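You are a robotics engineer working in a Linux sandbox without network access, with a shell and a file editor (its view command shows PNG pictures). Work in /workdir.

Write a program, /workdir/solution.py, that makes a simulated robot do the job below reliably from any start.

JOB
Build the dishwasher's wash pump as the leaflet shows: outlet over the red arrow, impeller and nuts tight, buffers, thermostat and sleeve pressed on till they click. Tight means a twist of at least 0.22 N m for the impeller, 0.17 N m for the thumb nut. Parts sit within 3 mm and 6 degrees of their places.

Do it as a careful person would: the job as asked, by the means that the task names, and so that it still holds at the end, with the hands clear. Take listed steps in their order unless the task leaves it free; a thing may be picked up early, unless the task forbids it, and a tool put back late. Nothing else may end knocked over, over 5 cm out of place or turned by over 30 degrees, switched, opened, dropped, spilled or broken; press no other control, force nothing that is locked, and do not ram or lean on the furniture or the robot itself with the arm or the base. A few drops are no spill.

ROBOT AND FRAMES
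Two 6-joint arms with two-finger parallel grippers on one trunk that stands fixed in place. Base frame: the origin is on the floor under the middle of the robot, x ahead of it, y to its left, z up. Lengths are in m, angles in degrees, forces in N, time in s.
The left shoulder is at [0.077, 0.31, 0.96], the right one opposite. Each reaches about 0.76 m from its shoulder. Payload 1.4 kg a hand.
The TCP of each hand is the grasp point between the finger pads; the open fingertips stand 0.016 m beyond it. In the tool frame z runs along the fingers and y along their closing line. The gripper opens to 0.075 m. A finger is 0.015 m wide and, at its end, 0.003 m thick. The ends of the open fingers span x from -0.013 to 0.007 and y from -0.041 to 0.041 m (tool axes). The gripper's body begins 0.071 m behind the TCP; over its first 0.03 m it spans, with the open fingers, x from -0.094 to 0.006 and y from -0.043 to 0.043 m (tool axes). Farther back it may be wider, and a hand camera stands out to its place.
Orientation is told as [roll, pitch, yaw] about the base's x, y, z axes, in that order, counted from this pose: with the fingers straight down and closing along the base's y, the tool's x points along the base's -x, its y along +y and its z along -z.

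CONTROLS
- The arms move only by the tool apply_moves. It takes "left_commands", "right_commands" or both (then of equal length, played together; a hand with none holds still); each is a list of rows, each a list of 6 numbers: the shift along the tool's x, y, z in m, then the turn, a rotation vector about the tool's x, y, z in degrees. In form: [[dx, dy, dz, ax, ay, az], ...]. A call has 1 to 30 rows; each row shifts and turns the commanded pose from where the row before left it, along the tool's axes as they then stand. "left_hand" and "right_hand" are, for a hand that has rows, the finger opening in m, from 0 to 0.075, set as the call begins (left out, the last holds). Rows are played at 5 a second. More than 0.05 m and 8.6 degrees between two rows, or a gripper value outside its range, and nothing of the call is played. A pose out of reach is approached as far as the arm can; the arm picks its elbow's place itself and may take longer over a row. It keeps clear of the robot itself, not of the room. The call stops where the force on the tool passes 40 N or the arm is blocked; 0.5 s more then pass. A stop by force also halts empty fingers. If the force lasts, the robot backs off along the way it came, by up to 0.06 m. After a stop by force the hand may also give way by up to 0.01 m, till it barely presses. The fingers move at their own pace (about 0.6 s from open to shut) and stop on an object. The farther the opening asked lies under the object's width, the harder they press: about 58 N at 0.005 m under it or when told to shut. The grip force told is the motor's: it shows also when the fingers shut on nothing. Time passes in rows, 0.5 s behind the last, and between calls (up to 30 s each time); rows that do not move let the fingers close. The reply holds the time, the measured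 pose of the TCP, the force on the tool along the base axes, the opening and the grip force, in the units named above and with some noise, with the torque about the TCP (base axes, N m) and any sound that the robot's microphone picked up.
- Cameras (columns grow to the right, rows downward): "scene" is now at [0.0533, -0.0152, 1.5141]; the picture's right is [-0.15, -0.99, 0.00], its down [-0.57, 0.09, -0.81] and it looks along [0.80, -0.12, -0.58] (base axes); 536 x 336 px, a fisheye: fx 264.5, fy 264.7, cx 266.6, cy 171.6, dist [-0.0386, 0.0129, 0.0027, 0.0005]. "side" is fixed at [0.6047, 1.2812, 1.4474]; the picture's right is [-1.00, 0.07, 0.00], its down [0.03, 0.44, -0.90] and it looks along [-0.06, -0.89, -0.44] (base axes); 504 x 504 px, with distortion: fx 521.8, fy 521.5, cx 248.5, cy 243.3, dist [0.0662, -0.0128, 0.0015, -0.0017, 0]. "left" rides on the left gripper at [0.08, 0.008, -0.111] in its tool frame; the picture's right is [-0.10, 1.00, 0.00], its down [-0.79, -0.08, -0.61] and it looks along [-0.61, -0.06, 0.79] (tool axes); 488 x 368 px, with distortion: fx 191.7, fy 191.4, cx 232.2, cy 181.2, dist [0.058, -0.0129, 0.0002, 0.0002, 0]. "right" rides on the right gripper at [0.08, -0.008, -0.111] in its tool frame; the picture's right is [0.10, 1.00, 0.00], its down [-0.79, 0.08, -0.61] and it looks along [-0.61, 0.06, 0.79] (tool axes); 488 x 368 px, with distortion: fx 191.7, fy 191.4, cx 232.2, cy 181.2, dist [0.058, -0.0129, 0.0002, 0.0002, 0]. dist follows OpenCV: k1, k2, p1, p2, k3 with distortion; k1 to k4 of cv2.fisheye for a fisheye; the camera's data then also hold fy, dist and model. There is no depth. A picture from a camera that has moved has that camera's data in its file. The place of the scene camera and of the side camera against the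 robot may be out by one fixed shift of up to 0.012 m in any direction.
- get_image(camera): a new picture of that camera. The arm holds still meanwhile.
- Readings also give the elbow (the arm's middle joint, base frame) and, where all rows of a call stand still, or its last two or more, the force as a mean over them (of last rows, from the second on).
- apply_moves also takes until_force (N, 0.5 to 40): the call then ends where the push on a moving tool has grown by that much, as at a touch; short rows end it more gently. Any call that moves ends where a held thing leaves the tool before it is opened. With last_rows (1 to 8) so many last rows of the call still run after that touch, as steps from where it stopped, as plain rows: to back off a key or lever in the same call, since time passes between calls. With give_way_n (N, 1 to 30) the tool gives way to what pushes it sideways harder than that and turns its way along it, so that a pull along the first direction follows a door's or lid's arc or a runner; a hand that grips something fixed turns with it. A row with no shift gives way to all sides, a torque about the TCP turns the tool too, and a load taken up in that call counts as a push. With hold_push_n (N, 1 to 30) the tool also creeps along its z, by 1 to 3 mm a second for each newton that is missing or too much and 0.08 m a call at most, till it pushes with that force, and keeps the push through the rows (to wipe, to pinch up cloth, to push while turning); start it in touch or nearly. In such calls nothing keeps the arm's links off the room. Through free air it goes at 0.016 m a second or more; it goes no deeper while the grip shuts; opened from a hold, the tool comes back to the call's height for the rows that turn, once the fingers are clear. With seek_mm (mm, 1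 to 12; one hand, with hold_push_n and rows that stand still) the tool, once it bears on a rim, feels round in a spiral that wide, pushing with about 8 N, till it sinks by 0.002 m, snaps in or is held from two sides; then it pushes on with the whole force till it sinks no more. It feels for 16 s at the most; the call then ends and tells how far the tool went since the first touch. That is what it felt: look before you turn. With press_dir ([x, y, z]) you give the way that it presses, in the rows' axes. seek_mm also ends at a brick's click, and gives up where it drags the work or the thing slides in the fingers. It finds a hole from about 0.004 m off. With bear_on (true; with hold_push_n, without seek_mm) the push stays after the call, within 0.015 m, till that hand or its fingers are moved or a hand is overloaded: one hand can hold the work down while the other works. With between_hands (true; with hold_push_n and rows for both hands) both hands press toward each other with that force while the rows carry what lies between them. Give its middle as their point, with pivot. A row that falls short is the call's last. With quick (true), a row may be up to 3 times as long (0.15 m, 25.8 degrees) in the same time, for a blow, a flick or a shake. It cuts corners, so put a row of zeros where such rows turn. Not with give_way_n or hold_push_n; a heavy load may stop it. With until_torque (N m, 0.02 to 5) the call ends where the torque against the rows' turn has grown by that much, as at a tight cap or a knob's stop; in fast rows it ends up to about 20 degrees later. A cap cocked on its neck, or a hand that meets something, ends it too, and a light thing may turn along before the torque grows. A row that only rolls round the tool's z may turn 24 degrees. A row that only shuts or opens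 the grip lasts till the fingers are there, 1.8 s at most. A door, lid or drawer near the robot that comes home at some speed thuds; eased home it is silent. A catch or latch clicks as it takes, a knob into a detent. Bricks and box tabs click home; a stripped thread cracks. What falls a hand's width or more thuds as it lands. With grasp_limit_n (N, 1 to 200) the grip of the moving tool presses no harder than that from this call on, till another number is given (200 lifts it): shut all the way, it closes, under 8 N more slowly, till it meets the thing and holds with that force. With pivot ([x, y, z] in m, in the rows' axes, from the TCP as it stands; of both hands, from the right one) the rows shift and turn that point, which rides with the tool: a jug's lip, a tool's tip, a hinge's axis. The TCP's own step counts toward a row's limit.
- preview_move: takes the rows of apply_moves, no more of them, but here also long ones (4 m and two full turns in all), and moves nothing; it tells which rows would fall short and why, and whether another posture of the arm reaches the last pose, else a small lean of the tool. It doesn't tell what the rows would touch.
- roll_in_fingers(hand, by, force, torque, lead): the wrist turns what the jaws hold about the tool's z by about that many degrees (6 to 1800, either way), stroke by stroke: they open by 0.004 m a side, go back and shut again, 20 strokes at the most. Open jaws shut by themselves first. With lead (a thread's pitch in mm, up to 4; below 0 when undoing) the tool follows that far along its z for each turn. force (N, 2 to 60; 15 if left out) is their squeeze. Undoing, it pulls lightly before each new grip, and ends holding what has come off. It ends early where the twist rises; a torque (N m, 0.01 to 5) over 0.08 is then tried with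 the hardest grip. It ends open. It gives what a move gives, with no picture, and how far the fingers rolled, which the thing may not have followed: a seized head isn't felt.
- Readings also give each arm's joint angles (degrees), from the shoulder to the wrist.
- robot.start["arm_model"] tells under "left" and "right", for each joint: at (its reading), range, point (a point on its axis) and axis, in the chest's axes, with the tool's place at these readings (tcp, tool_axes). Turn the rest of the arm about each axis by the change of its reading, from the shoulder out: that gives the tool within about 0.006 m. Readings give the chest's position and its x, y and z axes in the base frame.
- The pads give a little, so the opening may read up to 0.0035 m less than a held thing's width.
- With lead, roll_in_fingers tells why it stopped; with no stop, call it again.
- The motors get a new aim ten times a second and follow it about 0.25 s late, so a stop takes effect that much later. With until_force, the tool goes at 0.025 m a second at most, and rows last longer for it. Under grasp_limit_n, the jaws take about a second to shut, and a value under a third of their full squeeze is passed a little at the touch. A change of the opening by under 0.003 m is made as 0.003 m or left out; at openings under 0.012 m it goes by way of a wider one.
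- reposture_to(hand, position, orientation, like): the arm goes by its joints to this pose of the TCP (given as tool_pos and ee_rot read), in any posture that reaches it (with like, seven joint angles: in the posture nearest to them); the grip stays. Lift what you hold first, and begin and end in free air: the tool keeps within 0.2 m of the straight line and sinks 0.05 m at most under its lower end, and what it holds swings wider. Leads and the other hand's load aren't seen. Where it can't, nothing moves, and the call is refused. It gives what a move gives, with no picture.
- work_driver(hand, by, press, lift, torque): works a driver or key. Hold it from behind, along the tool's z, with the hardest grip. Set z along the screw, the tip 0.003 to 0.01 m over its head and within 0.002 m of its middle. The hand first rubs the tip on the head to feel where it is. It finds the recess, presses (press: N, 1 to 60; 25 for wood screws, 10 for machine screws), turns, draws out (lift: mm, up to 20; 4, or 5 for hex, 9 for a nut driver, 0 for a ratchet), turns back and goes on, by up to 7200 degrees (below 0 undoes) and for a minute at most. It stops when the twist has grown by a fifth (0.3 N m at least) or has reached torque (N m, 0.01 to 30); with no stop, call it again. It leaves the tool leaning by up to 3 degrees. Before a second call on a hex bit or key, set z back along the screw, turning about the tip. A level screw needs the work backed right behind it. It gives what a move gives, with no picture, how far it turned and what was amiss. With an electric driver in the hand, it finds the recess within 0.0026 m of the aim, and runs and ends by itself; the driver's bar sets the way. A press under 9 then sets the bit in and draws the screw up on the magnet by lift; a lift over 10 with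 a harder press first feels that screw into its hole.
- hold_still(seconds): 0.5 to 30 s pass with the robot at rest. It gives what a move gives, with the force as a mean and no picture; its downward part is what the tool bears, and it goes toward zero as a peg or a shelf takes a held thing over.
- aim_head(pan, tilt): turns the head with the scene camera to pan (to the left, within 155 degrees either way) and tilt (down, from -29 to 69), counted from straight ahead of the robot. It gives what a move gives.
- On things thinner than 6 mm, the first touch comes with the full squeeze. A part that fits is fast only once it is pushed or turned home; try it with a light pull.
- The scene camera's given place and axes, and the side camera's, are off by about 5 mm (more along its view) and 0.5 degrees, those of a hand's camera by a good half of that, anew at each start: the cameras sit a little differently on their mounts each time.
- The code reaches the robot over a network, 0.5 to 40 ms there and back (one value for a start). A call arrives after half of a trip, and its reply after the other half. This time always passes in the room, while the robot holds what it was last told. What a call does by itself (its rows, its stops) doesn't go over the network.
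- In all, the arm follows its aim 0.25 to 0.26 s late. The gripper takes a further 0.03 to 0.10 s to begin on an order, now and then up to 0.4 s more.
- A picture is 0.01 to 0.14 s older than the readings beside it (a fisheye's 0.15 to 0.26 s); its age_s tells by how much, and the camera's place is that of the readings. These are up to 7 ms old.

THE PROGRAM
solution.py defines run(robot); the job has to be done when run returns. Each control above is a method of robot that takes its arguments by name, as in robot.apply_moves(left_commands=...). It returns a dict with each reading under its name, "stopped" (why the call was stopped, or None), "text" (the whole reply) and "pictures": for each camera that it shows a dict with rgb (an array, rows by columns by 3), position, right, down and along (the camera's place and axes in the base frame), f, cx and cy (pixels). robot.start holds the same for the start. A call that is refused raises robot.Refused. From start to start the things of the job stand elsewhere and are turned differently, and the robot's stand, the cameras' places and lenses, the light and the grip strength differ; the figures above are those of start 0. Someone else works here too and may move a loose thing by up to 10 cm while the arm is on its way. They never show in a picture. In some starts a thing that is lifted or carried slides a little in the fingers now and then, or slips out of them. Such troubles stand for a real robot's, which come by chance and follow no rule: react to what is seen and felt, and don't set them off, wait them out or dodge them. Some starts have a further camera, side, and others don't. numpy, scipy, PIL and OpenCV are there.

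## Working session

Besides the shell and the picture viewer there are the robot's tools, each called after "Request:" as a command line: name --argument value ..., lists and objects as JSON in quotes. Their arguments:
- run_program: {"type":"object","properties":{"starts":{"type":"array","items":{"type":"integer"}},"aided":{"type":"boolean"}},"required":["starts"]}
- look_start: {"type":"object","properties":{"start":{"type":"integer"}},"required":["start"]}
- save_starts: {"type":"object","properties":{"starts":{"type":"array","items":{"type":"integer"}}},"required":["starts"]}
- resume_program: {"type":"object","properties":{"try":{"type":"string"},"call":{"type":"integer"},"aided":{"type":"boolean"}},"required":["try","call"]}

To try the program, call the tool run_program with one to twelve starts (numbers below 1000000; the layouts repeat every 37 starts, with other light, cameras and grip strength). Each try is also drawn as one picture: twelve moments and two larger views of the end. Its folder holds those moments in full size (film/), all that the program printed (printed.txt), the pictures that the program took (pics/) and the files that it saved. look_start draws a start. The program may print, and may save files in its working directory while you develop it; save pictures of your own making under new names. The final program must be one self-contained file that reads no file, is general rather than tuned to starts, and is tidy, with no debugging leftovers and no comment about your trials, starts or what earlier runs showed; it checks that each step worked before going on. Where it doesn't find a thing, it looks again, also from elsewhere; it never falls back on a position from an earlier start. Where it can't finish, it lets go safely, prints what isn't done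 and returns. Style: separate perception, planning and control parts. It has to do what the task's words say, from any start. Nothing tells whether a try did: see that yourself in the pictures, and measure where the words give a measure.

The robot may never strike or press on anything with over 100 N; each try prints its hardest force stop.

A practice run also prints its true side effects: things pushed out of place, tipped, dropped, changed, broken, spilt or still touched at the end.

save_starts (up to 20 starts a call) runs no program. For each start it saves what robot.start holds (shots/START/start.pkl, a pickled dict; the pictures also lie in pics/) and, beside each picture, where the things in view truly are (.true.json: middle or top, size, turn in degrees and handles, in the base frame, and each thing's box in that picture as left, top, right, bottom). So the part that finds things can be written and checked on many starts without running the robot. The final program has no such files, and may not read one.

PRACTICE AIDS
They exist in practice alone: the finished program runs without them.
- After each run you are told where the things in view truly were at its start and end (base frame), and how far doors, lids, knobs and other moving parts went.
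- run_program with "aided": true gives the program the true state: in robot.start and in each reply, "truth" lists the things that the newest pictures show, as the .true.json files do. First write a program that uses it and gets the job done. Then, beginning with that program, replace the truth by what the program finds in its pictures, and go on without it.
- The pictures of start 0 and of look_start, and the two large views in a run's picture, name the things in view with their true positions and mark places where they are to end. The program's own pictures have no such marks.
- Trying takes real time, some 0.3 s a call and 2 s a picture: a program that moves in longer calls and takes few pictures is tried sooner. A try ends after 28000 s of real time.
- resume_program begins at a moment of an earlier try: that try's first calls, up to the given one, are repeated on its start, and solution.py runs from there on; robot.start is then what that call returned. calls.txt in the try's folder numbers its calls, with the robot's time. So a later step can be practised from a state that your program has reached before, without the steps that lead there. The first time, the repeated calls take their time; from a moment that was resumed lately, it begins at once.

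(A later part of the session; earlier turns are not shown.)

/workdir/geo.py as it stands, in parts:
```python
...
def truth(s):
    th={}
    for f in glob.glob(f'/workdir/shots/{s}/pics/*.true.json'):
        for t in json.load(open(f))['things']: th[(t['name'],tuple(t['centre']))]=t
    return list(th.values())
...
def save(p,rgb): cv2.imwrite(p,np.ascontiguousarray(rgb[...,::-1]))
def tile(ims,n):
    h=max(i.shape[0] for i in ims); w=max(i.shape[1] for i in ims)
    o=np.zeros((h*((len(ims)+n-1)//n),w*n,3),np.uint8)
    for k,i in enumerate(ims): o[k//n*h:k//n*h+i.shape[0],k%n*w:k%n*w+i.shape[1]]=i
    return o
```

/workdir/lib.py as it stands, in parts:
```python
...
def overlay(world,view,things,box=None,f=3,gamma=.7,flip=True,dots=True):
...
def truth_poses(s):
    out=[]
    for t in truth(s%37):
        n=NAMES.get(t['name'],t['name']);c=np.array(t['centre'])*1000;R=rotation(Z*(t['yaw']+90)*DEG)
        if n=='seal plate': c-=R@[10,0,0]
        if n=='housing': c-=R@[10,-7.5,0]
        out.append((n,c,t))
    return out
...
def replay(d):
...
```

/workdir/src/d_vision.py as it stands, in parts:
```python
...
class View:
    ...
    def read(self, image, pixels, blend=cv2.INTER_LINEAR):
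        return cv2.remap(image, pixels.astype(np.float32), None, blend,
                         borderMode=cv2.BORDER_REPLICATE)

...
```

```bash
cd /workdir; cat src/c_world.py src/d_vision.py
```

```text
# =============================================================================================
# Perception: one Kalman filter holds the arms' errors and the poses of all things
# =============================================================================================

def spread(across, up, tilt, turn):
    """Standard deviations of a pose, from mm and degrees."""
    return np.array([across, across, up, tilt * DEG, tilt * DEG, turn * DEG])


class Node:
    """A frame whose pose within its parent is estimated; a thing, if it has a shape."""

    def __init__(self, world, name, parent, local, deviation, shape=None):
        self.name, self.parent, self.local, self.shape = name, parent, local, shape
        self.slots = world.reserve(deviation)

    def locate(self, state, known):
        """The pose in the room, and how its twist depends on the state."""
        if self not in known:
            above, slope = (self.parent.locate(state, known) if self.parent
                            else (pose(), np.zeros((6, len(state)))))
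            here, slope = above @ self.corrected(state), slope.copy()
            slope[:, self.slots] += twist_at(-here[:3, 3]) @ np.kron(np.eye(2), above[:3, :3])
            known[self] = here, slope
        return known[self]

    def corrected(self, state):
        error = state[self.slots]
        return pose(self.local[:3, 3] + error[:3], rotation(error[3:]) @ self.local[:3, :3])


class Hand:
    """The true tool frame: the joint readings plus offsets, sag, backlash and a wandering rest."""

    SLACK = np.array([.12, .08, .08, .15, .15, .15]) * DEG

    def __init__(self, world, side, trunk):
        self.side, self.parent = side, None
        self.mounting = Node(world, 'shoulder', trunk, pose(shoulder(side)), spread(2, 2, .4, .1))
        self.offset = world.reserve(np.array([1, 1, 1.2, 2.5, 2.5, 2.5]) * DEG)
        self.sag = world.reserve(np.array([.001, .05, .06, .3, .3, .1]) * DEG,
                                 np.array([0, .07, .07, .4, .4, .2]) * DEG)
        self.backlash = world.reserve(np.array([.08, .04, .04, .08, .08, .08]) * DEG,
                                      np.array([-.15, -.02, 0, -.05, -.1, -.1]) * DEG)
        self.slack = world.reserve(self.SLACK)
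        self.q, self.sense, self.load = np.zeros(6), np.zeros(6), np.zeros(6)
        self.opening = FULL_OPENING

    def bend(self, state, q):
        """True joint angles less the readings."""
        return (state[self.offset] + state[self.sag] * (gravity_torques(self.side, q) + self.load)
                + state[self.backlash] * self.sense + state[self.slack])

    def base(self, state, known):
        above, slope = self.mounting.locate(state, known)
        return above @ pose(-shoulder(self.side)), slope

    def locate(self, state, known):
        if self not in known:
            base, slope = self.base(state, known)
            tool, places, axes = chain(self.side, self.q + self.bend(state, self.q))
            axes, slope = axes @ base[:3, :3].T, slope.copy()
            joints = np.vstack([np.cross(transform(base, places), axes).T, axes.T])
            torques = gravity_torques(self.side, self.q) + self.load
            for slots, factor in ((self.offset, 1), (self.sag, torques),
                                  (self.backlash, self.sense), (self.slack, 1)):
                slope[:, slots] += joints * factor
            known[self] = base @ tool, slope
        return known[self]


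class World:
    """What is known about the robot and the things, with its uncertainty."""

    def __init__(self, start):
        self.state, self.covariance, self.known = np.zeros(0), np.zeros((0, 0)), {}
        self.trunk = Node(self, 'trunk', None, pose(Z * 960), spread(1, 4, .7, 1.5))
        self.floor = Node(self, 'floor', self.trunk, pose(-Z * 960), spread(0, 0, 0, 0))
        self.hands = {side: Hand(self, side, self.floor) for side in SIGN}
        self.cameras = {'scene': Node(self, 'scene', self.floor, pose(), spread(8, 8, .7, .7))}
        for side, hand in self.hands.items():
            mount = inverse(reported_tool(start, side)) @ reported_camera(start['pictures'][side])
            self.cameras[side] = Node(self, side, hand, mount, spread(2.4, 2.6, .25, .25))
        self.bench = Node(self, 'bench', None, pose(), np.zeros(6))
        self.things = []
        self.trays, self.motor = [self.add(name) for name in TRAYS], self.add('motor')

    def reserve(self, deviation, mean=0.):
        first, count = len(self.state), len(deviation)
        self.state = np.r_[self.state, np.zeros(count) + mean]
        self.covariance = np.pad(self.covariance, (0, count))
        self.covariance[first:, first:] = np.diag(np.square(deviation))
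        self.known = {}
        return slice(first, first + count)

    def pose(self, node):
        return node.locate(self.state, self.known)[0]

    def place(self, node):
        return self.pose(node)[:3, 3]

    def relative(self, node, base):
        return inverse(self.pose(base)) @ self.pose(node)

    def doubt(self, node, base):
        """Standard deviation (mm) of a node's place relative to another, in the worst direction."""
        slope = node.locate(self.state, self.known)[1] - base.locate(self.state, self.known)[1]
        slope = twist_at(self.place(node))[:3] @ slope
        return np.sqrt(np.linalg.eigvalsh(slope @ self.covariance @ slope.T)[-1])

    def family(self, node):
        return [node] + [thing for thing in self.things if thing.parent is node]

    def snapshot(self):
        return (self.state.copy(), self.covariance.copy(),
                [(thing, thing.parent, thing.local) for thing in self.things])

    def restore(self, snapshot):
        self.state, self.covariance, self.known = snapshot[0].copy(), snapshot[1].copy(), {}
        for thing, parent, local in snapshot[2]:
            thing.parent, thing.local = parent, local

    def correct(self, state, covariance):
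        self.state, self.covariance, self.known = state, (covariance + covariance.T) / 2, {}
        for thing in self.things:
            thing.local = thing.corrected(state)
            state[thing.slots] = 0

    def put(self, node, parent, local, deviation):
        """Forgets what was known of a node's pose and gives it this one."""
        node.parent, node.local, self.known = parent, local, {}
        self.state[node.slots] = 0
        self.covariance[node.slots] = self.covariance[:, node.slots] = 0
        self.loosen(node, deviation)

    def loosen(self, node, deviation):
        self.covariance[node.slots, node.slots] += np.diag(np.square(deviation))

    def attach(self, node, parent):
        """From now on the node rides with another parent."""
        here, slope = node.locate(self.state, self.known)
        above, parent_slope = parent.locate(self.state, self.known)
        change = np.eye(len(self.state))
        change[node.slots] = (np.kron(np.eye(2), above[:3, :3].T) @ twist_at(here[:3, 3])
                              @ (slope - parent_slope))
        node.parent, node.local = parent, inverse(above) @ here
        self.state[node.slots] = 0
        self.correct(self.state, change @ self.covariance @ change.T)

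    def measure(self, rows, misses, deviation):
        """Kalman update with linear measurements: rows @ change of state = misses."""
        shared = self.covariance @ rows.T
        gain = shared @ np.linalg.inv(rows @ shared + np.diag(np.square(deviation)))
        self.correct(self.state + gain @ misses, self.covariance - gain @ shared.T)

    def constrain(self, node, base, goal, axes, deviation):
        """Uses contact: in the chosen axes of the base, the node has the goal's pose."""
        above = self.pose(base)
        slope = node.locate(self.state, self.known)[1] - base.locate(self.state, self.known)[1]
        slope = np.kron(np.eye(2), above[:3, :3].T) @ twist_at(self.place(node)) @ slope
        self.measure(slope[axes], difference(goal, self.relative(node, base))[axes], deviation)

    def joints_moved(self, side, q, sense, opening):
        """Takes new joint readings; the farther an arm moves, the less its slack is known."""
        hand = self.hands[side]
        step = np.maximum(abs(q - hand.q) - .15 * DEG, 0)
        kept = np.exp(-step.sum() / .5 - .05 * (step > 0) - .15 * abs(sense - hand.sense))
        hand.q, hand.sense, hand.opening, self.known = q, sense, opening, {}
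        self.state[hand.slack] *= kept
        self.covariance[hand.slack] *= kept[:, None]
        self.covariance[:, hand.slack] *= kept
        self.covariance[hand.slack, hand.slack] += np.diag((1 - kept ** 2) * Hand.SLACK ** 2)

    def arm_frame(self, side):
        return self.hands[side].base(self.state, self.known)[0]

    def joints_for(self, side, tool, near=None):
        """The readings at which a hand truly has this pose, and the margin to the arm's limits."""
        local = inverse(self.arm_frame(side)) @ tool
        q, margin = solve_joints(side, local)
        q = q - self.hands[side].bend(self.state, q if near is None else near)
        return q, min(margin + 3, solve_joints(side, forward(side, q))[1])

    def tool_at(self, side, q):
        return self.arm_frame(side) @ forward(side, q + self.hands[side].bend(self.state, q))

    def add(self, name):
        """A thing that has not been found yet."""
        self.things.append(Node(self, name, None, pose(), np.zeros(6), SHAPES[name]))
        return self.things[-1]

    def tray_margin(self, points):
        """How far points lie inside the outline of the nearest tray."""
        inside = [TRAY_HALF - abs(transform(inverse(self.pose(tray)), points)[..., :2])
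                  for tray in self.trays]
        return np.min(inside, axis=-1).max(axis=0)

    def support_height(self, points):
        return TABLE_HEIGHT + TRAY_FLOOR * (self.tray_margin(points) > 0)


# =============================================================================================
# Perception: fitting the models to pictures
# =============================================================================================

EDGE_SPACING = 2.5  # pixels between sample points
EDGE_CONTRAST = 9.  # colour step per pixel at which an edge counts half
DIRECTIONS = 8
SEEN = .42  # least quality of a fit that is believed
Samples = namedtuple('Samples', 'thing points tangents')


class View:
    """A picture with its lens, prepared for edge search."""

    def __init__(self, picture, camera):
        self.camera, self.rgb = camera, picture['rgb'].astype(np.float32)
        self.focal = np.array([picture['f'], picture.get('fy', picture['f'])])
        self.centre = np.array([picture['cx'], picture['cy']])
        self.fisheye = picture.get('model') == 'fisheye'
        self.lens = picture.get('dist', np.zeros(5))
        self.size = np.array(self.rgb.shape[1::-1])
        self.responses = {}

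    def project(self, points):
        """Pixels of points given in the camera's frame."""
        x, y, z = np.moveaxis(points, -1, 0)
        k = self.lens
        if self.fisheye:
            r = np.hypot(x, y) + 1e-9
            angle = np.arctan2(r, z)
            scale = angle * np.polyval([k[3], k[2], k[1], k[0], 1], angle ** 2) / r
            return np.stack([x * scale, y * scale], -1) * self.focal + self.centre
        a, b = x / np.maximum(z, 1), y / np.maximum(z, 1)
        r2 = np.minimum(a * a + b * b, 4)
        scale = np.polyval([k[4], k[1], k[0], 1], r2) + 2 * k[2] * b + 2 * k[3] * a
        plane = np.stack([a * scale + k[3] * r2, b * scale + k[2] * r2], -1)
        return plane * self.focal + self.centre

    def contains(self, pixels, border=4):
        return np.all((pixels > border) & (pixels < self.size - 1 - border), axis=-1)

    def read(self, image, pixels, blend=cv2.INTER_LINEAR):
        return cv2.remap(image, pixels.astype(np.float32), None, blend,
                         borderMode=cv2.BORDER_REPLICATE)

    def response(self, blur):
        """How much each pixel looks like an edge, for each direction of its normal."""
        if blur not in self.responses and blur:
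            kernel = np.ones((int(blur) * 2 - 1,) * 2, np.uint8)
            self.responses[blur] = np.array([
                cv2.GaussianBlur(cv2.dilate(layer, kernel), (0, 0), blur * .6)
                for layer in self.response(0)])
        elif blur not in self.responses:
            du, dv = (cv2.Sobel(self.rgb, cv2.CV_32F, a, 1 - a) / 8 for a in (1, 0))
            angles = np.arange(DIRECTIONS) * np.pi / DIRECTIONS
            steps = np.array([norm(du * np.float32(np.cos(a)) + dv * np.float32(np.sin(a)))
                              for a in angles])
            steps = np.maximum(steps - np.roll(steps, DIRECTIONS // 2, axis=0), 0)
            around = cv2.GaussianBlur(steps.max(axis=0), (0, 0), 2.5)
            self.responses[0] = steps / (steps + EDGE_CONTRAST * .6 + around * .6)
        return self.responses[blur]

    def edge_score(self, pixels, normals, blur):
        """Summed edge response for each of several placings of the same sample points."""
        layer = np.round(bearing(normals.T) / np.pi * DIRECTIONS).astype(int) % DIRECTIONS
        pixels = np.clip(pixels, 0, self.size - 1) + np.outer(layer * self.size[1], (0, 1))
        return self.read(self.response(blur).reshape(-1, self.size[0]), pixels).sum(axis=1)

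    def nearest_edges(self, pixels, normals, width):
        """Distance along each normal to the likeliest edge, and how far to trust it."""
        reach = int(2 * width + 1) + .5
        steps = np.arange(-reach, reach + .1, .5)
        across = pixels[:, None] + steps[:, None] * normals[:, None]
        along = (normals[:, ::-1] * (1, -1))[:, None]
        profile = sum(self.read(self.rgb, across + s * along, cv2.INTER_CUBIC) for s in (-1, 0, 1))
        slope = norm(profile[:, 2:] - profile[:, :-2]) / 3
        before, here, after, steps = slope[:, :-2], slope[:, 1:-1], slope[:, 2:], steps[2:-2]
        merit = ((here >= before) & (here > after)) * here / (here + 2 * EDGE_CONTRAST)
        merit = merit * np.exp(-.5 * (steps / width) ** 2)
        best = np.arange(len(pixels)), merit.argmax(axis=1)
        a, b, c = before[best], here[best], after[best]
        offsets = steps[best[1]] + .5 * np.clip(.5 * (a - c) / (a - 2 * b + c - 1e-9), -1, 1)
        strength = (merit[best] > 0) * b ** 2 / (b ** 2 + EDGE_CONTRAST ** 2)
        return offsets, strength / (1 + (offsets / (.8 * width)) ** 2) ** 2


class Fitter:
    """Moves the world's estimate till the models' edges lie on those of one picture."""

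    def __init__(self, world, view):
        self.world, self.view = world, view
        self.random = np.random.default_rng(0)

    def hidden(self, points, eye, only=None):
        """Which of the points (in the room) are behind a thing or a gripper?"""
        world = self.world
        result = np.zeros(len(points), bool)
        centre = points.mean(axis=0)
        sight, extent = centre - eye, norm(points - centre).max()
        for thing in only or world.things:
            if thing.parent is not None:
                local = inverse(world.pose(thing))
                middle = transform(world.pose(thing), thing.shape.middle) - eye
                miss = norm(middle - sight * np.clip(middle @ sight / (sight @ sight), 0, 1))
                if miss < extent + np.hypot(thing.shape.radius, thing.shape.height / 2):
                    result |= thing.shape.hides(transform(local, points), transform(local, eye))
        for hand in world.hands.values():
            tool = inverse(world.pose(hand))
            own = self.view.camera.parent is hand
            for hull, shift in gripper_pieces(hand.opening, with_camera=not own):
                local = shift @ tool
                result |= hull.hides(transform(local, points), transform(local, eye), .8)
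        return result

    def sample(self, things):
        """The edge points of these things that should be in the picture."""
        world, view = self.world, self.view
        eye, found = world.place(view.camera), []
        for thing in things:
            here = world.pose(thing)
            points, tangents = thing.shape.edges(transform(inverse(here), eye),
                                                 EDGE_SPACING / view.focal[0])
            seen = transform(world.relative(thing, view.camera), points)
            keep = view.contains(view.project(seen)) & (seen[:, 2] > .45 * norm(seen))
            if keep.any() and len(thing.shape.tubes):
                keep[keep] = ~self.hidden(transform(here, points[keep]), eye)
            if keep.sum() >= 8:
                found.append(Samples(thing, points[keep], tangents[keep]))
        return found

    def linearise(self, samples, state):
        """Pixels and normals of the samples, and their change with each thing's own twist."""
        known, result = {}, []
        camera, camera_slope = self.view.camera.locate(state, known)
        for thing, points, tangents in samples:
            here, slope = thing.locate(state, known)
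            points = transform(here, points)
            centre = points.mean(axis=0)
            seen = transform(inverse(camera), points)
            pixels, *shifted = self.view.project(seen + np.r_[[0 * X], camera[:3, :3] * .1][:, None])
            flow = np.stack(shifted, -1) * 10 - pixels[..., None] * 10
            along = np.einsum('nij,nj->ni', flow, tangents @ here[:3, :3].T)
            normals = along[:, ::-1] * (-1, 1) / (norm(along)[:, None] + 1e-9)
            flow = np.concatenate([flow, np.cross((points - centre)[:, None], flow)], axis=2)
            result.append((pixels, normals, flow, twist_at(centre) @ (slope - camera_slope),
                           self.model_error(points - centre, centre - camera[:3, 3])))
        return result

    def model_error(self, offsets, sight):
        """Covariance of the twist by which even a perfect fit of a thing may be off."""
        pixel = norm(sight) / self.view.focal[0]
        size, direction = np.sqrt(np.mean(norm(offsets) ** 2)), sight / norm(sight)
        depth = (.08 + .08 * pixel) / size * norm(sight)
        error = np.diag(np.repeat([(.05 + .1 * pixel) ** 2, ((.1 + .15 * pixel) / size) ** 2], 3))
        error[:3, :3] += np.outer(direction, direction) * depth ** 2
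        return error

    def search(self, samples):
        """The likeliest state within the uncertainty, found without gradients."""
        world, view = self.world, self.view
        pixels, normals, flows, slopes, _ = zip(*self.linearise(samples, world.state))
        slope = np.vstack(slopes)
        shared = world.covariance @ slope.T
        values, vectors = np.linalg.eigh(slope @ shared)
        values, vectors = values[values > 1e-12], vectors[:, values > 1e-12]
        root = vectors * np.sqrt(values)
        flow = np.concatenate([f @ root[6 * k:6 * k + 6] for k, f in enumerate(flows)])
        every = max(1, len(flow) // 250)
        pixels, normals = np.concatenate(pixels)[::every], np.concatenate(normals)[::every]
        flow = flow[::every].reshape(2 * len(pixels), -1)
        _, sizes, modes = np.linalg.svd(flow, full_matrices=False)
        sizes = sizes / np.sqrt(len(pixels))
        if sizes[0] < .6:
            return world.state
        modes, sizes = modes[sizes > .3][:8], sizes[sizes > .3][:8]
        flow = (flow @ modes.T).T.astype(np.float32)

        def best_of(tries, blur, count):
            moved = pixels + (tries.astype(np.float32) @ flow).reshape(len(tries), -1, 2)
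            score = view.edge_score(moved, normals, blur) * every - .5 * norm(tries) ** 2
            return tries[np.argsort(-score)[:count]]

        blur = next((b for b in (1, 2, 3) if np.prod(np.maximum(2.5 * sizes / b, 1)) < 3000), 5)
        count = int(np.clip(np.prod(np.maximum(3 * sizes / blur, 1)), 60, 5000))
        tries = self.random.normal(size=(count, len(sizes))) * np.minimum(sizes / blur, 1.25)
        tries = best_of(np.r_[tries, 0 * tries[:1]], blur, 16)
        for blur, step in [(b, b) for b in (5, 3, 3, 2, 2, 1, 1) if b <= blur] + [(0, .6), (0, .35)]:
            noise = self.random.normal(size=(len(tries), 20, len(sizes)))
            noise[:, 0] = 0
            near = tries[:, None] + noise * np.minimum(.7 * step / sizes, .7)
            tries = best_of(near.reshape(-1, len(sizes)), blur, 12)
        return world.state + shared @ (vectors / np.sqrt(values)) @ (tries[0] @ modes)

    def fit(self, things):
        """Updates the world; returns the quality (0 to 1) of each thing that is in view."""
        world = self.world
        samples = self.sample(things)
        if not samples:
            return {}
        prior, state = world.state, self.search(samples)
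        if state is not prior:
            world.state, world.known = state, {}
            samples = self.sample(things) or samples
            world.state, world.known = prior, {}
        for width in (1.6, 1.3, 1.1, 1., 1.):
            size = 6 * len(samples)
            information, pull, slopes, quality = np.zeros((size, size)), np.zeros(size), [], {}
            for k, (pixels, normals, flow, slope, error) in enumerate(self.linearise(samples, state)):
                offsets, weights = self.view.nearest_edges(pixels, normals, width)
                quality[samples[k].thing] = weights.mean()
                weights *= np.clip((weights.mean() - SEEN) / .12 + .7, 0, 1) / .4 ** 2
                rows = np.einsum('ni,nij->nj', normals, flow)
                block, own = rows.T @ (rows * weights[:, None]), slice(6 * k, 6 * k + 6)
                damping = np.linalg.inv(np.eye(6) + block @ error)
                information[own, own] = damping @ block
                pull[own] = damping @ rows.T @ (weights * offsets)
                slopes.append(slope)
            slope = np.vstack(slopes)
            shared = world.covariance @ slope.T
            gain = shared @ np.linalg.inv(np.eye(size) + information @ slope @ shared)
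            state = prior + gain @ (pull + information @ slope @ (state - prior))
        world.correct(state, world.covariance - gain @ information @ shared.T)
        return quality
```

```bash
cd /workdir; cat src/e_find.py src/g_control.py src/dev.py lib.py x4.py cal1.py mk.sh
```

```text
def find_bench(world, view, cell=6.):
    """Places the bench, and the trays on it, by the two green patches that the head sees."""
    xs, ys = np.arange(0, 1000, cell), np.arange(-900, 900, cell)
    grid = np.stack(np.meshgrid(xs, ys, TABLE_HEIGHT + TRAY_FLOOR, indexing='ij'), -1)[:, :, 0]
    pixels = view.project(transform(inverse(world.pose(view.camera)), grid))
    red, green, blue = np.moveaxis(view.read(view.rgb, pixels), -1, 0)
    greenness = (green - np.maximum(red, blue)) / (green + 10)
    greenness = np.clip((greenness - .02) / .07, 0, 1) * view.contains(pixels)
    patch = np.stack(np.meshgrid(np.arange(-45, 46), np.arange(-85, 86), 0, indexing='ij'), -1)
    best, found = .2, None
    for turn in np.arange(-20, 21, 2) * DEG:
        points = patch[:, :, 0] @ rotation(Z * turn) * cell
        trays = sum(np.all(abs(points - middle)[..., :2] < TRAY_HALF, axis=-1)
                    for middle in TRAYS.values())
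        score = cv2.filter2D(greenness.astype(np.float32), -1, (trays * 2. - 1) / trays.sum(),
                             borderType=cv2.BORDER_CONSTANT)
        i, j = np.unravel_index(score.argmax(), score.shape)
        if score[i, j] > best:
            best, found = score[i, j], pose((xs[i], ys[j], TABLE_HEIGHT), rotation(Z * turn))
    if found is not None:
        world.put(world.bench, None, found, spread(12, 0, 0, 1.5))
        for tray in world.trays:
            world.put(tray, world.bench, pose(TRAYS[tray.name]), spread(4, .05, .02, .5))
        Fitter(world, view).fit(world.trays)
    return found is not None


# =============================================================================================
# Control: joint moves that make up for friction
# =============================================================================================

ROW_SHIFT, ROW_TURN, ROWS_PER_CALL = 46., 8.2 * DEG, 30
FRICTION = np.array([.3, .8, .7, .5, .4, .4]) * DEG  # how far each joint trails its aim


class Arm:
    """One arm's readings and aims, as joint angles."""

    def __init__(self, side, reply):
        self.side = side
        self.q = self.aim = reported_joints(reply, side)
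        self.trail = {-1: -FRICTION.copy(), 1: FRICTION.copy()}
        self.sense = np.zeros(6)

    def expected_trail(self, sense):
        return np.where(sense > 0, self.trail[1], self.trail[-1])

    def aims_along(self, path, extra=0.):
        """Aims under which the joints follow a path; also which way each joint moved last."""
        aim, last, sense, aims = self.aim, self.q, np.zeros(6), []
        for q in path:
            moving = abs(q - last) > .04 * DEG
            sense = np.where(moving, np.sign(q - last), sense)
            last = np.where(moving, q, last)
            aim = np.where(sense != 0, last + self.expected_trail(sense) + extra, aim)
            aims.append(aim)
        return aims, sense

    def learn_trail(self, sense):
        """After a move through free air, how far the joints trail shows their friction."""
        surprise = np.clip(self.aim - self.q - self.expected_trail(sense), -.4 * DEG, .4 * DEG)
        for way, trail in self.trail.items():
            trail += surprise * np.where(sense == way, .5, .15) * (sense != 0)

    def rows_to(self, aims):
        """Rows of apply_moves that lead through the aims."""
        rows, last = [], forward(self.side, self.aim)
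        for aim in aims:
            goal = forward(self.side, aim)
            gap = difference(goal, last)
            count = int(max(norm(gap[:3]) / 49.5, norm(gap[3:]) / (8.55 * DEG))) + 1
            for step in [between(last, goal, (k + 1) / count) for k in range(count)]:
                change = inverse(last) @ step
                rows.append(np.r_[change[:3, 3] / 1000, rotation_vector(change[:3, :3]) / DEG])
                last = step
            self.aim = aim
        return [row.tolist() for row in rows]


class Rig:
    """The robot's controls; every reply is passed on to the world's estimate."""

    def __init__(self, robot, world):
        self.robot, self.world = robot, world
        self.arms = {side: Arm(side, robot.start) for side in SIGN}
        self.reply, self.heard = robot.start, ''
        self.take(robot.start)

    def take(self, reply):
        self.reply = reply
        for side, arm in self.arms.items():
            q = reported_joints(reply, side)
            arm.sense = np.where(abs(q - arm.q) > .15 * DEG, np.sign(q - arm.q), arm.sense)
            arm.q = q
            self.world.joints_moved(side, q, arm.sense, reply[side + '_grip_width'] * 1000)
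        return reply

    def play(self, aims, **options):
        """Plays aims for one arm or both. False if the robot cut the move short."""
        rows = {side: self.arms[side].rows_to(aims[side]) for side in aims}
        length = max(map(len, rows.values()))
        for first in range(0, length, ROWS_PER_CALL):
            commands = {side + '_commands': (own + [[0.] * 6] * (length - len(own)))
                        [first:first + ROWS_PER_CALL] for side, own in rows.items()}
            reply = self.take(self.robot.apply_moves(**commands, **options))
            if reply['stopped'] or any('out of reach' in key for key in reply):
                for side in aims:
                    self.arms[side].aim = self.arms[side].q
                return False
        return True

    def glide(self, paths, **options):
        """Moves along joint paths through free air."""
        plans = {side: self.arms[side].aims_along(path) for side, path in paths.items()}
        if not self.play({side: aims for side, (aims, _) in plans.items()}, **options):
            raise Trouble('a move was cut short: %s' % (self.reply['stopped'] or 'out of reach'))
        for side, (_, sense) in plans.items():
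            self.arms[side].learn_trail(sense)

    def line(self, side, waypoints, pace=1.):
        """Joint path along straight lines through true tool poses, easing in and out."""
        world = self.world
        poses = [world.pose(world.hands[side])] + list(waypoints)
        gaps = [difference(b, a) for a, b in zip(poses, poses[1:])]
        marks = np.cumsum([0] + [max(norm(g[:3]) / ROW_SHIFT, norm(g[3:]) / ROW_TURN, 1e-6)
                                 for g in gaps]) / pace
        stations, station = [], marks[-1]
        for stride in itertools.chain((.12, .45), itertools.repeat(.9)):
            if station < .03 and stations:
                break
            stations.insert(0, station)
            station -= stride
        if stations[0] > .45:
            stations.insert(0, stations[0] / 3)
        path = []
        for station in stations:
            k = min(np.searchsorted(marks, station), len(gaps))
            tool = between(poses[k - 1], poses[k], (station - marks[k - 1]) / (marks[k] - marks[k - 1]))
            q, margin = world.joints_for(side, tool)
            if margin < -6:
                raise Trouble('a pose is out of reach')
            path.append(q)
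        return path

    def move(self, side, *waypoints, pace=1., opening=None):
        options = {} if opening is None else {side + '_hand': opening / 1000}
        self.glide({side: self.line(side, waypoints, pace)}, **options)

    def settle_aim(self, side):
        """Makes the robot's own aim equal to the one kept here, in free air."""
        arm = self.arms[side]
        tool = forward(side, arm.q)
        angles = Rotation.from_matrix(tool[:3, :3] @ FINGERS_DOWN).as_euler('xyz', degrees=True)
        arm.aim = arm.q
        self.take(self.robot.reposture_to(hand=side, position=(tool[:3, 3] / 1000).tolist(),
                                          orientation=angles.tolist()))

    def grip(self, side, opening, **options):
        """Sets the fingers' opening and returns the one that they reach."""
        self.play({side: [self.arms[side].aim] * 2}, **{side + '_hand': opening / 1000}, **options)
        return self.world.hands[side].opening

    def picture(self, name):
        picture = self.robot.get_image(camera=name)['pictures'][name]
        camera = self.world.cameras[name]
        if name == 'scene':
            camera.local, self.world.known = reported_camera(picture), {}
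        return View(picture, camera)


import pickle,time,os
np.set_printoptions(precision=2,suppress=True,linewidth=200)
class Rec:
    def __init__(s,robot):
        s.robot=robot;s.start=robot.start;s.Refused=robot.Refused;s.f=open('log.pkl','wb');s.n=0;s.t=time.time()
        pickle.dump(('start',{},robot.start),s.f)
    def __getattr__(s,name):
        def call(**kw):
            r=getattr(s.robot,name)(**kw);s.n+=1;pickle.dump((name,kw,r),s.f);s.f.flush();return r
        return call
import glob,pickle,json,sys,time
for _f in sorted(glob.glob('/workdir/src/[a-y]_*.py')): exec(compile(open(_f).read(),_f,'exec'))
np.set_printoptions(precision=2,suppress=True,linewidth=200)
from geo import start,truth,save,tile,loadpic
def overlay(world,view,things,box=None,f=3,gamma=.7,flip=True,dots=True):
    im=(255*(view.rgb/255)**gamma).astype(np.uint8);W,H=view.size
    F=Fitter(world,view);S=F.sample(things);px=np.concatenate([l[0] for l in F.linearise(S,world.state)]) if S else np.zeros((0,2))
    if flip: im=im[::-1,::-1];px=np.array([W-1,H-1])-px
    if box is None: box=(0,0,W,H)
    x0,y0,x1,y1=box;im=cv2.resize(np.ascontiguousarray(im[y0:y1,x0:x1]),None,fx=f,fy=f,interpolation=cv2.INTER_CUBIC)
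    if dots:
        for u in (px-[x0,y0]+.5)*f-.5: cv2.circle(im,(int(u[0]*16),int(u[1]*16)),int(5*f+2),(255,0,255),-1,cv2.LINE_AA,4)
    return im
def readlog(d):
    f=open(f'/workdir/runs/{d}/log.pkl','rb');L=[]
    while True:
        try: L.append(pickle.load(f))
        except EOFError: return L
def plot(series,name='v/a.png',n=3,size=(520,360)):
    ims=[];C=[(200,0,0),(0,140,0),(0,0,220),(200,120,0),(160,0,160),(0,150,150),(90,90,90)]*3
    for title,sets in series:
        im=np.full((size[1],size[0],3),255,np.uint8);A=np.concatenate([np.c_[x,y] for x,y in sets]);lo,hi=A.min(0),A.max(0)+1e-9
        f=lambda p:((p-lo)/(hi-lo)*(size[0]-40,-(size[1]-50))+(20,size[1]-20)).astype(int)
        z=f(np.zeros(2));cv2.line(im,(0,int(z[1])),(size[0],int(z[1])),(200,200,200));cv2.line(im,(int(z[0]),0),(int(z[0]),size[1]),(200,200,200))
        for (x,y),c in zip(sets,C):
            for p in f(np.c_[x,y]): cv2.circle(im,tuple(map(int,p)),2,c,-1)
        cv2.putText(im,f'{title} x[{lo[0]:.2f},{hi[0]:.2f}] y[{lo[1]:.2f},{hi[1]:.2f}]',(4,16),0,.5,(0,0,0));ims.append(im)
    save(name,tile(ims,n))
NAMES={'wash motor':'motor','slinger ring':'slinger','housing gasket':'gasket','pump housing':'housing','motor capacitor':'capacitor','thumb nut':'nut','inlet sleeve':'sleeve','rubber buffer':'buffer'}
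def truth_poses(s):
    out=[]
    for t in truth(s%37):
        n=NAMES.get(t['name'],t['name']);c=np.array(t['centre'])*1000;R=rotation(Z*(t['yaw']+90)*DEG)
        if n=='seal plate': c-=R@[10,0,0]
        if n=='housing': c-=R@[10,-7.5,0]
        out.append((n,c,t))
    return out
class Replay:
    def __init__(s,L): s.L=L;s.start=L[0][2]
def replay(d):
    L=readlog(d);w=World(L[0][2]);rig=Rig(Replay(L),w)
    def pics():
        for name,kw,r in L[1:]:
            if name!='get_image': rig.take(r);continue
            rig.robot.get_image=lambda camera:r
            yield kw['camera'],rig.picture(kw['camera'])
    return w,rig,pics()
def find_bench(world, view):
    step=6.;xs,ys=np.arange(0,1000,step),np.arange(-900,900,step)
    grid=np.stack([*np.meshgrid(xs,ys,indexing='ij'),np.full((len(xs),len(ys)),TABLE_HEIGHT+5)],-1)
    px=view.project(transform(inverse(world.pose(view.camera)),grid));r,g,b=np.moveaxis(view.read(view.rgb,px),-1,0)
    green=(np.clip(((g-np.maximum(r,b))/(g+10)-.03)/.08,0,1)*view.contains(px)).astype(np.float32)
    best=(-1e9,)
    for yaw in np.arange(-20,21,2)*DEG:
        a,b=np.meshgrid(np.arange(-45,46)*step,np.arange(-85,86)*step,indexing='ij')
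        t=(world.support_height(np.stack([a,b,0*a],-1)@rotation(Z*yaw))>0).astype(np.float32)
        sc=cv2.filter2D(green,-1,t*2-1,borderType=cv2.BORDER_CONSTANT)/t.sum();k=np.unravel_index(sc.argmax(),sc.shape)
        if sc[k]>best[0]: best=(sc[k],pose((xs[k[0]],ys[k[1]],TABLE_HEIGHT),rotation(Z*yaw)))
    return best
def vantage(world,side,target,distance,heading,lean):
    R=hand_axes(heading*DEG,lean*DEG);eye=target-distance*R@[-np.sin(14*DEG),0,np.cos(14*DEG)]
    return pose(eye-R@world.cameras[side].local[:3,3],R)
def run(robot):
    robot=Rec(robot);t0=time.time();print('t0',time.ctime(),os.getcwd(),os.path.exists('/workdir/lib.py'))
    w=World(robot.start);rig=Rig(robot,w)
    for s in SIGN: rig.settle_aim(s);print(rig.reply['clock'],(rig.arms[s].aim-rig.arms[s].q)/DEG)
    rig.glide({s:rig.line(s,[pose((250,600*g,1000),hand_axes(40*DEG*g,15*DEG))]) for s,g in SIGN.items()})
    rig.take(robot.aim_head(pan=0,tilt=62));rig.take(robot.hold_still(seconds=.5))
    v=rig.picture('scene');sc,B=find_bench(w,v);print(sc,B[:3,3],bearing(B[:,0])/DEG)
    for x,y,d,hd,ln in((-70,330,330,10,5),(50,290,290,0,20),(-110,400,240,30,0),(-110,260,240,-20,8)):
        rig.glide({s:rig.line(s,[vantage(w,s,transform(B,(x,y*g,0)),d,hd*g,ln)]) for s,g in SIGN.items()})
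        for s in SIGN: rig.picture(s)
    rng=np.random.default_rng(1)
    def reach(s,f):
        for ln in range(15,60,3):
            if w.joints_for(s,f(ln))[1]>6: return f(ln)
    for s,g in SIGN.items():
        T=w.pose(w.hands[s]);m=transform(B,(0,0,50));hd=bearing(m-shoulder(s))/DEG
        rig.move(s,raised(T,80),reach(s,lambda l:vantage(w,s,m,260,hd,l)));rig.picture(s)
        rig.move(s,reach(s,lambda l:vantage(w,s,m,240,hd-30*g,l+10)));rig.picture(s)
        p=transform(B,(-150,0,60));hd=bearing(p-shoulder(s));G=reach(s,lambda l:pose(p,hand_axes(hd*.6,(l+6)*DEG)))
        rig.move(s,raised(G,110),opening=0);rig.move(s,G);rig.picture(s);arm=rig.arms[s]
        for k in range(24):
            H=pose(np.r_[rng.normal(size=2)*(1.5 if k<12 else .4),rng.normal() if k<12 else (12-k)*1.5])@G
            rig.glide({s:[w.joints_for(s,H)[0]]});print('step',s,difference(H,w.pose(w.hands[s]))[:3],(arm.aim-arm.q)/DEG)
        H=forward(s,arm.aim)
        for k in range(20):
            H=raised(H,-4);ok=rig.play({s:[solve_joints(s,H)[0]]*3});r=rig.reply
            tau=jacobian(s,arm.q).T@np.r_[np.array(r[s+'_mean force'])/1000,r[s+'_torque']]
            print('press',s,w.place(w.hands[s]),(arm.aim-arm.q)/DEG,tau,r[s+'_mean force'])
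            if not ok or r[s+'_mean force'][2]>22: break
        rig.move(s,G,raised(G,130),raised(T,80),opening=75)
    print('done',time.ctime(),time.time()-t0,rig.reply['clock'])
from lib import *
ims=[];keep=[]
for d in ['007_start2','007_start3']+[f'008_start{s}' for s in (31,22,8,15,29,11,33,20)]:
    s=int(d.split('start')[1]);w,rig,pics=replay(d);fn={h:Node(w,'f',w.hands[h],pose(),np.zeros(6),finger_outline(h)) for h in SIGN};log=[];t0=time.time()
    for h in SIGN: Fitter(w,View(rig.robot.start['pictures'][h],w.cameras[h])).fit([fn[h]])
    n=0;views=[]
    for h,v in pics:
        F=Fitter(w,v)
        if h=='scene':
            find_bench(w,v);ims.append(overlay(w,v,w.trays,(24,0,512,336),1,flip=False));continue
        if w.hands[h].opening>70: F.fit([fn[h]])
        q=F.fit(w.trays);n+=1;log.append('/'.join(f'{x:.2f}' for x in q.values()))
        if n<=3: ims.append(overlay(w,v,w.trays,(0,32,488,368),1))
    print(s,w.place(w.bench),log,round(time.time()-t0,1))
save('v/a.png',tile(ims[8:24],4))
#!/bin/bash
# usage: mk.sh script.py
cd /workdir; cat src/[a-y]_*.py src/dev.py "$@" > solution.py; python -m py_compile solution.py
```

```bash
cd /workdir; export OMP_NUM_THREADS=1 OPENBLAS_NUM_THREADS=1; cat > v1.py <<'E'
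from lib import *
w,rig,pics=replay('008_start15');ims=[]
for k,(h,v) in enumerate(pics):
    if k in (1,2,3,4,5,6): ims.append(overlay(w,v,[],None,1.5,1,dots=False) if False else cv2.resize(v.rgb.astype(np.uint8)[::-1,::-1],None,fx=1.5,fy=1.5,interpolation=cv2.INTER_CUBIC))
save('v/a.png',tile(ims,2))
E
python v1.py; ls start0/pics; cat shots/0/pics/000_scene.true.json | head -60
```

```text
000_left.json
000_left.png
000_right.json
000_right.png
000_scene.json
000_scene.png
000_side.json
000_side.png
{"time_s": 0.0, "things": [{"name": "wash motor", "centre": [0.52, 0.07, 0.804], "size": [0.22, 0.16, 0.128], "yaw": -90.0, "tilt": 0, "foot_top_z": [0.74, 0.868], "box": [183, 247, 257, 311]}, {"name": "slinger ring", "centre": [0.49, 0.539, 0.745], "size": [0.024, 0.024, 0.009], "yaw": -135.0, "tilt": 0, "foot_top_z": [0.74, 0.749], "box": [93, 288, 101, 296]}, {"name": "seal plate", "centre": [0.598, 0.415, 0.751], "size": [0.116, 0.112, 0.014], "yaw": -90.0, "tilt": 0, "foot_top_z": [0.744, 0.758], "box": [111, 253, 143, 284]}, {"name": "seal seat", "centre": [0.395, 0.4, 0.75], "size": [0.021, 0.021, 0.012], "yaw": -90.0, "tilt": 0, "foot_top_z": [0.744, 0.756], "box": [121, 312, 129, 320]}, {"name": "spring seal", "centre": [0.395, 0.348, 0.751], "size": [0.023, 0.023, 0.014], "yaw": -90.0, "tilt": 0, "foot_top_z": [0.744, 0.758], "box": [134, 313, 143, 321]}, {"name": "housing gasket", "centre": [0.608, 0.288, 0.754], "size": [0.091, 0.091, 0.004], "yaw": -90.0, "tilt": 0, "foot_top_z": [0.752, 0.756], "box": [147, 253, 173, 277]}, {"name": "heater tube", "centre": [0.473, 0.43, 0.758], "size": [0.072, 0.072, 0.028], "yaw": -90.0, "tilt": 0, "foot_top_z": [0.744, 0.772], "box": [106, 282, 132, 309]}, {"name": "guide ring", "centre": [0.488, 0.325, 0.754], "size": [0.072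, 0.072, 0.02], "yaw": -90.0, "tilt": 0, "foot_top_z": [0.744, 0.764], "box": [135, 282, 160, 304]}, {"name": "pump housing", "centre": [0.598, -0.178, 0.781], "size": [0.132, 0.112, 0.074], "yaw": -90.0, "tilt": 0, "foot_top_z": [0.744, 0.818], "box": [273, 237, 306, 271]}, {"name": "clamp ring", "centre": [0.538, -0.305, 0.75], "size": [0.044, 0.044, 0.012], "yaw": -90.0, "tilt": 0, "foot_top_z": [0.744, 0.756]}, {"name": "motor capacitor", "centre": [0.468, -0.132, 0.774], "size": [0.028, 0.028, 0.06], "yaw": -90.0, "tilt": 0, "foot_top_z": [0.744, 0.804], "box": [279, 278, 289, 294]}, {"name": "impeller", "centre": [0.408, 0.28, 0.752], "size": [0.052, 0.052, 0.017], "yaw": -90.0, "tilt": 0, "foot_top_z": [0.744, 0.761], "box": [148, 304, 168, 324]}, {"name": "thumb nut", "centre": [0.395, -0.15, 0.751], "size": [0.025, 0.025, 0.014], "yaw": -90.0, "tilt": 0, "foot_top_z": [0.744, 0.758], "box": [289, 303, 298, 311]}, {"name": "thumb nut", "centre": [0.383, -0.331, 0.751], "size": [0.025, 0.025, 0.014], "yaw": 83.0, "tilt": 0, "foot_top_z": [0.744, 0.758]}, {"name": "thumb nut", "centre": [0.411, -0.42, 0.747], "size": [0.025, 0.025, 0.014], "yaw": -179.0, "tilt": 0, "foot_top_z": [0.74, 0.754], "box": [365, 282, 373, 290]}, {"name": "thermostat", "centre": [0.39, -0.2, 0.751], "size": [0.014, 0.014, 0.027], "yaw": 92.0, "tilt": 90, "foot_top_z": [0.744, 0.758]}]}
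```

View /workdir/v/a.png

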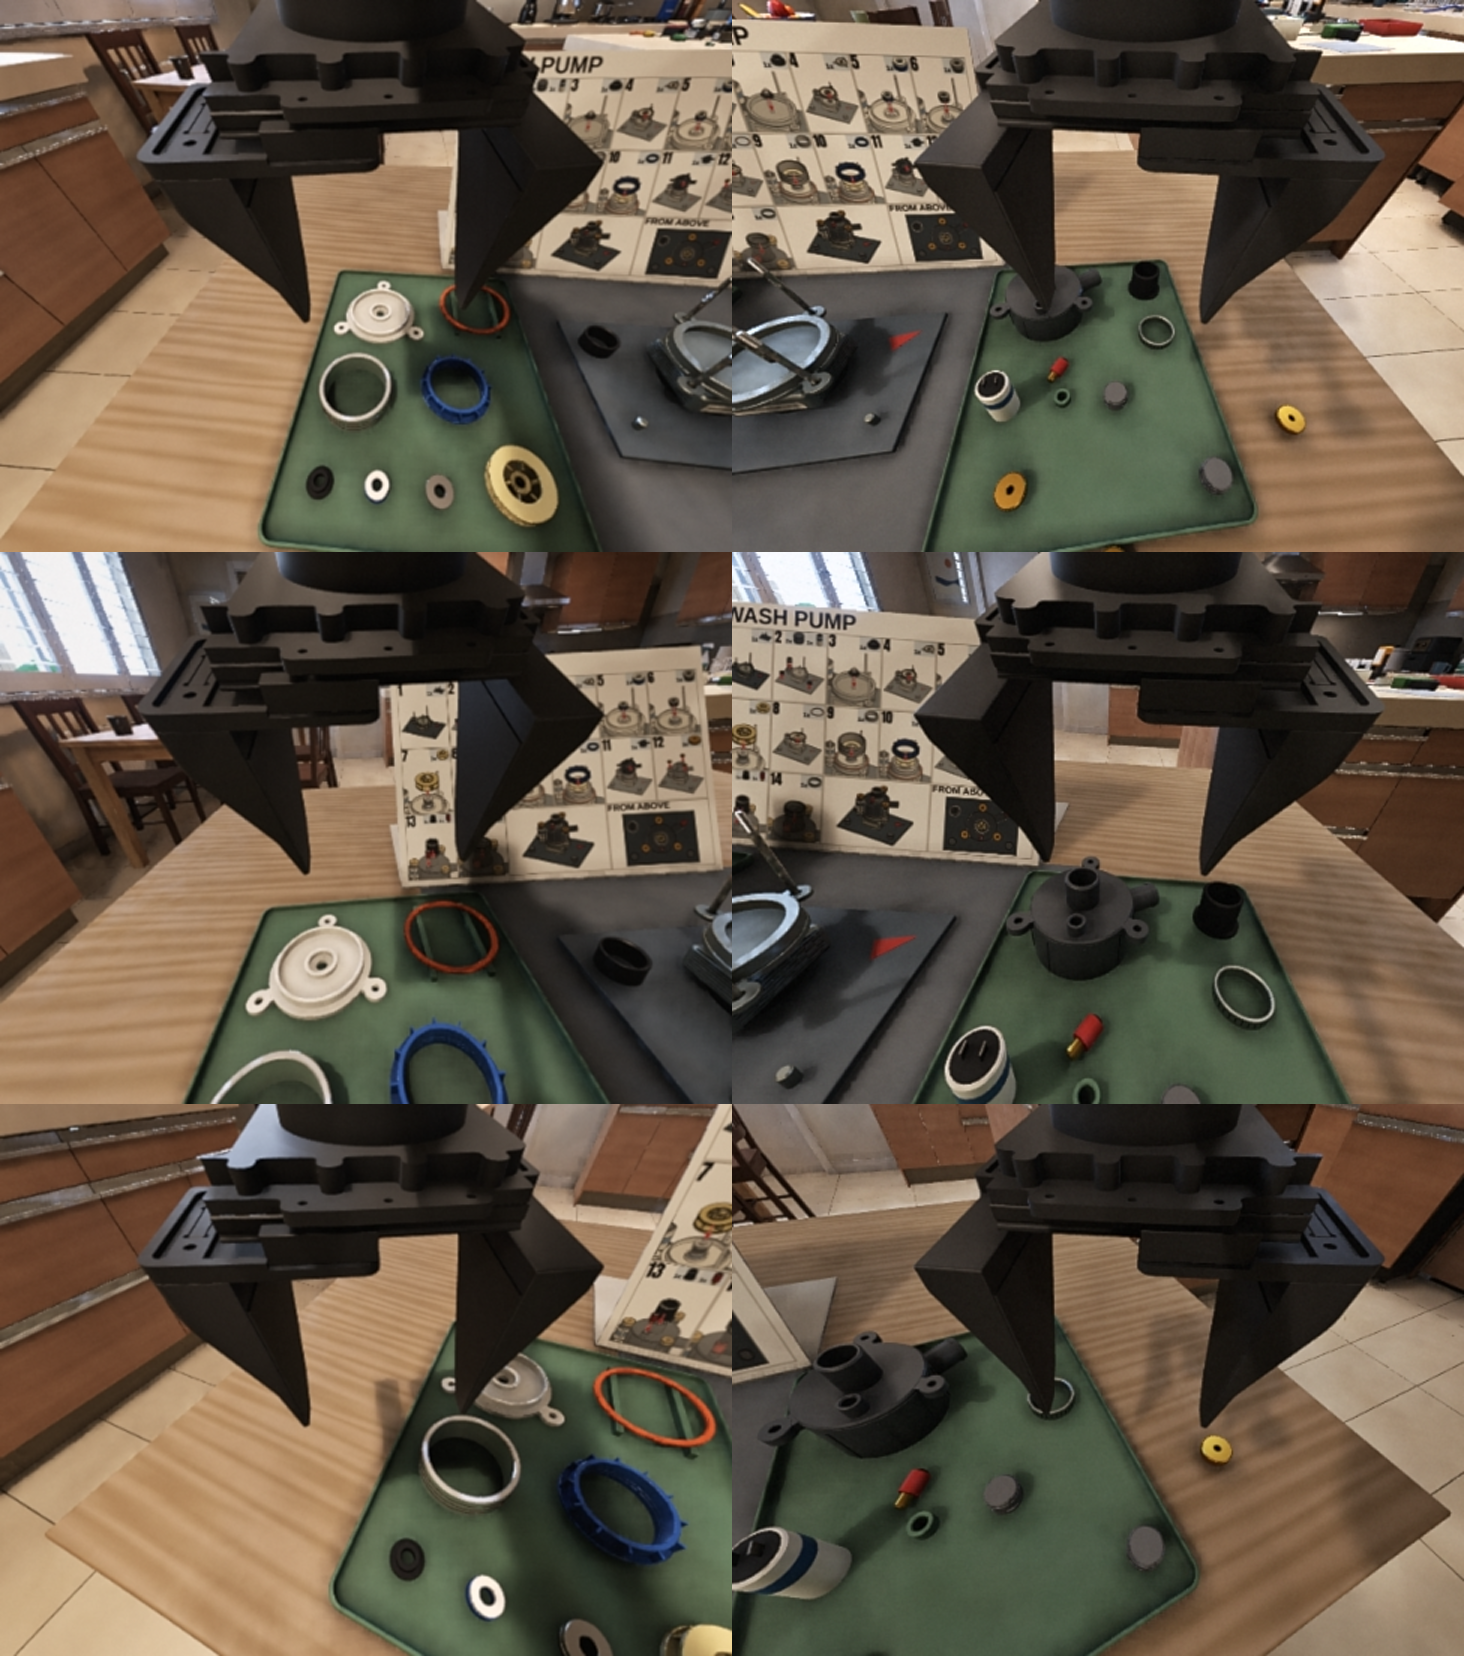

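```bash
cd /workdir; export OMP_NUM_THREADS=1 OPENBLAS_NUM_THREADS=1; python - <<'E'
from lib import *
import collections
c=collections.Counter()
for s in range(37):
    for t in truth(s): c[t['name']]+=1
print(c)
for n,c,t in truth_poses(15): print(n,c,t['yaw'],t['tilt'],t['size'])
print(open('geo.py').read()[:1800])
E
ls runs/008_start15
```

```text
Counter({'thumb nut': 111, 'wash motor': 37, 'slinger ring': 37, 'seal plate': 37, 'seal seat': 37, 'spring seal': 37, 'housing gasket': 37, 'heater tube': 37, 'guide ring': 37, 'pump housing': 37, 'clamp ring': 37, 'motor capacitor': 37, 'impeller': 37, 'thermostat': 36, 'inlet sleeve': 1})
motor [570. -80. 804.] -90.0 0 [0.22, 0.16, 0.128]
slinger [445. 300. 748.] -90.0 0 [0.024, 0.024, 0.009]
seal plate [638. 265. 751.] -90.0 0 [0.116, 0.112, 0.014]
seal seat [445. 250. 750.] -90.0 0 [0.021, 0.021, 0.012]
spring seal [445. 198. 751.] -90.0 0 [0.023, 0.023, 0.014]
gasket [658. 138. 754.] -90.0 0 [0.091, 0.091, 0.004]
heater tube [523. 280. 758.] -90.0 0 [0.072, 0.072, 0.028]
guide ring [538. 175. 754.] -90.0 0 [0.072, 0.072, 0.02]
housing [ 638.  -320.5  781. ] -90.0 0 [0.132, 0.112, 0.074]
clamp ring [ 588. -455.  750.] -90.0 0 [0.044, 0.044, 0.012]
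capacitor [ 518. -282.  774.] -90.0 0 [0.028, 0.028, 0.06]
impeller [458. 130. 752.] -90.0 0 [0.052, 0.052, 0.017]
nut [ 445. -300.  751.] -90.0 0 [0.025, 0.025, 0.014]
nut [ 474. -565.  747.] -146.0 0 [0.025, 0.025, 0.014]
nut [ 390. -379.  747.] 99.0 0 [0.025, 0.025, 0.014]
thermostat [ 548. -334.  751.] 146.0 90 [0.014, 0.014, 0.027]
import numpy as np, cv2, pickle, json, glob
def project(cam,P):
    P=np.asarray(P,float); sh=P.shape[:-1]; P=P.reshape(-1,3)-np.asarray(cam['position'])
    x=P@np.asarray(cam['right']); y=P@np.asarray(cam['down']); z=P@np.asarray(cam['along'])
    d=cam['dist']
    if cam['model']=='fisheye':
        r=np.hypot(x,y)+1e-12; t=np.arctan2(r,z); t2=t*t
        td=t*(1+t2*(d[0]+t2*(d[1]+t2*(d[2]+t2*d[3]))))
        a,b=x*td/r,y*td/r
    else:
        z=np.maximum(z,1e-4); a,b=x/z,y/z; r2=np.minimum(a*a+b*b,4.0)
        k=1+r2*(d[0]+r2*(d[1]+r2*d[4]))
        a,b=a*k+2*d[2]*a*b+d[3]*(r2+2*a*a), b*k+d[2]*(r2+2*b*b)+2*d[3]*a*b
    return np.stack([cam['f']*a+cam['cx'],cam['fy']*b+cam['cy']],-1).reshape(*sh,2)
def ortho(cam,x0,x1,y0,y1,z,res):
    xs=np.arange(x1,x0,-res); ys=np.arange(y1,y0,-res)
    X,Y=np.meshgrid(xs,ys,indexing='ij')
    uv=project(cam,np.stack([X,Y,np.full_like(X,z)],-1)).astype(np.float32)
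    return cv2.remap(cam['rgb'],uv[...,0],uv[...,1],cv2.INTER_CUBIC)
def start(s): return pickle.load(open(f'/workdir/shots/{s}/start.pkl','rb'))
def truth(s):
    th={}
    for f in glob.glob(f'/workdir/shots/{s}/pics/*.true.json'):
        for t in json.load(open(f))['things']: th[(t['name'],tuple(t['centre']))]=t
    return list(th.values())
def loadpic(p):
    c=json.load(open(p[:-4]+'.json')); c['rgb']=cv2.imread(p)[...,::-1].copy()
    for k in('position','right','down','along','dist'): c[k]=np.array(c[k])
    return c
def save(p,rgb): cv2.imwrite(p,np.ascontiguousarray(rgb[...,::-1]))
def tile(ims,n):
    h=max(i.shape[0] for i in ims); w=max(i.shape[1] for i in ims)
    o=np.zeros((h*((len(ims)+n-1)//n),w*n,3),np.uint8)
    for k,i in enumerate(ims): o[k//n*h:k//n*h+i.shape[0],k%n*w:k%n*w+i.shape[1]]=i
    return o

calls.txt
film
film.png
log.pkl
pics
printed.txt
solution.py
```

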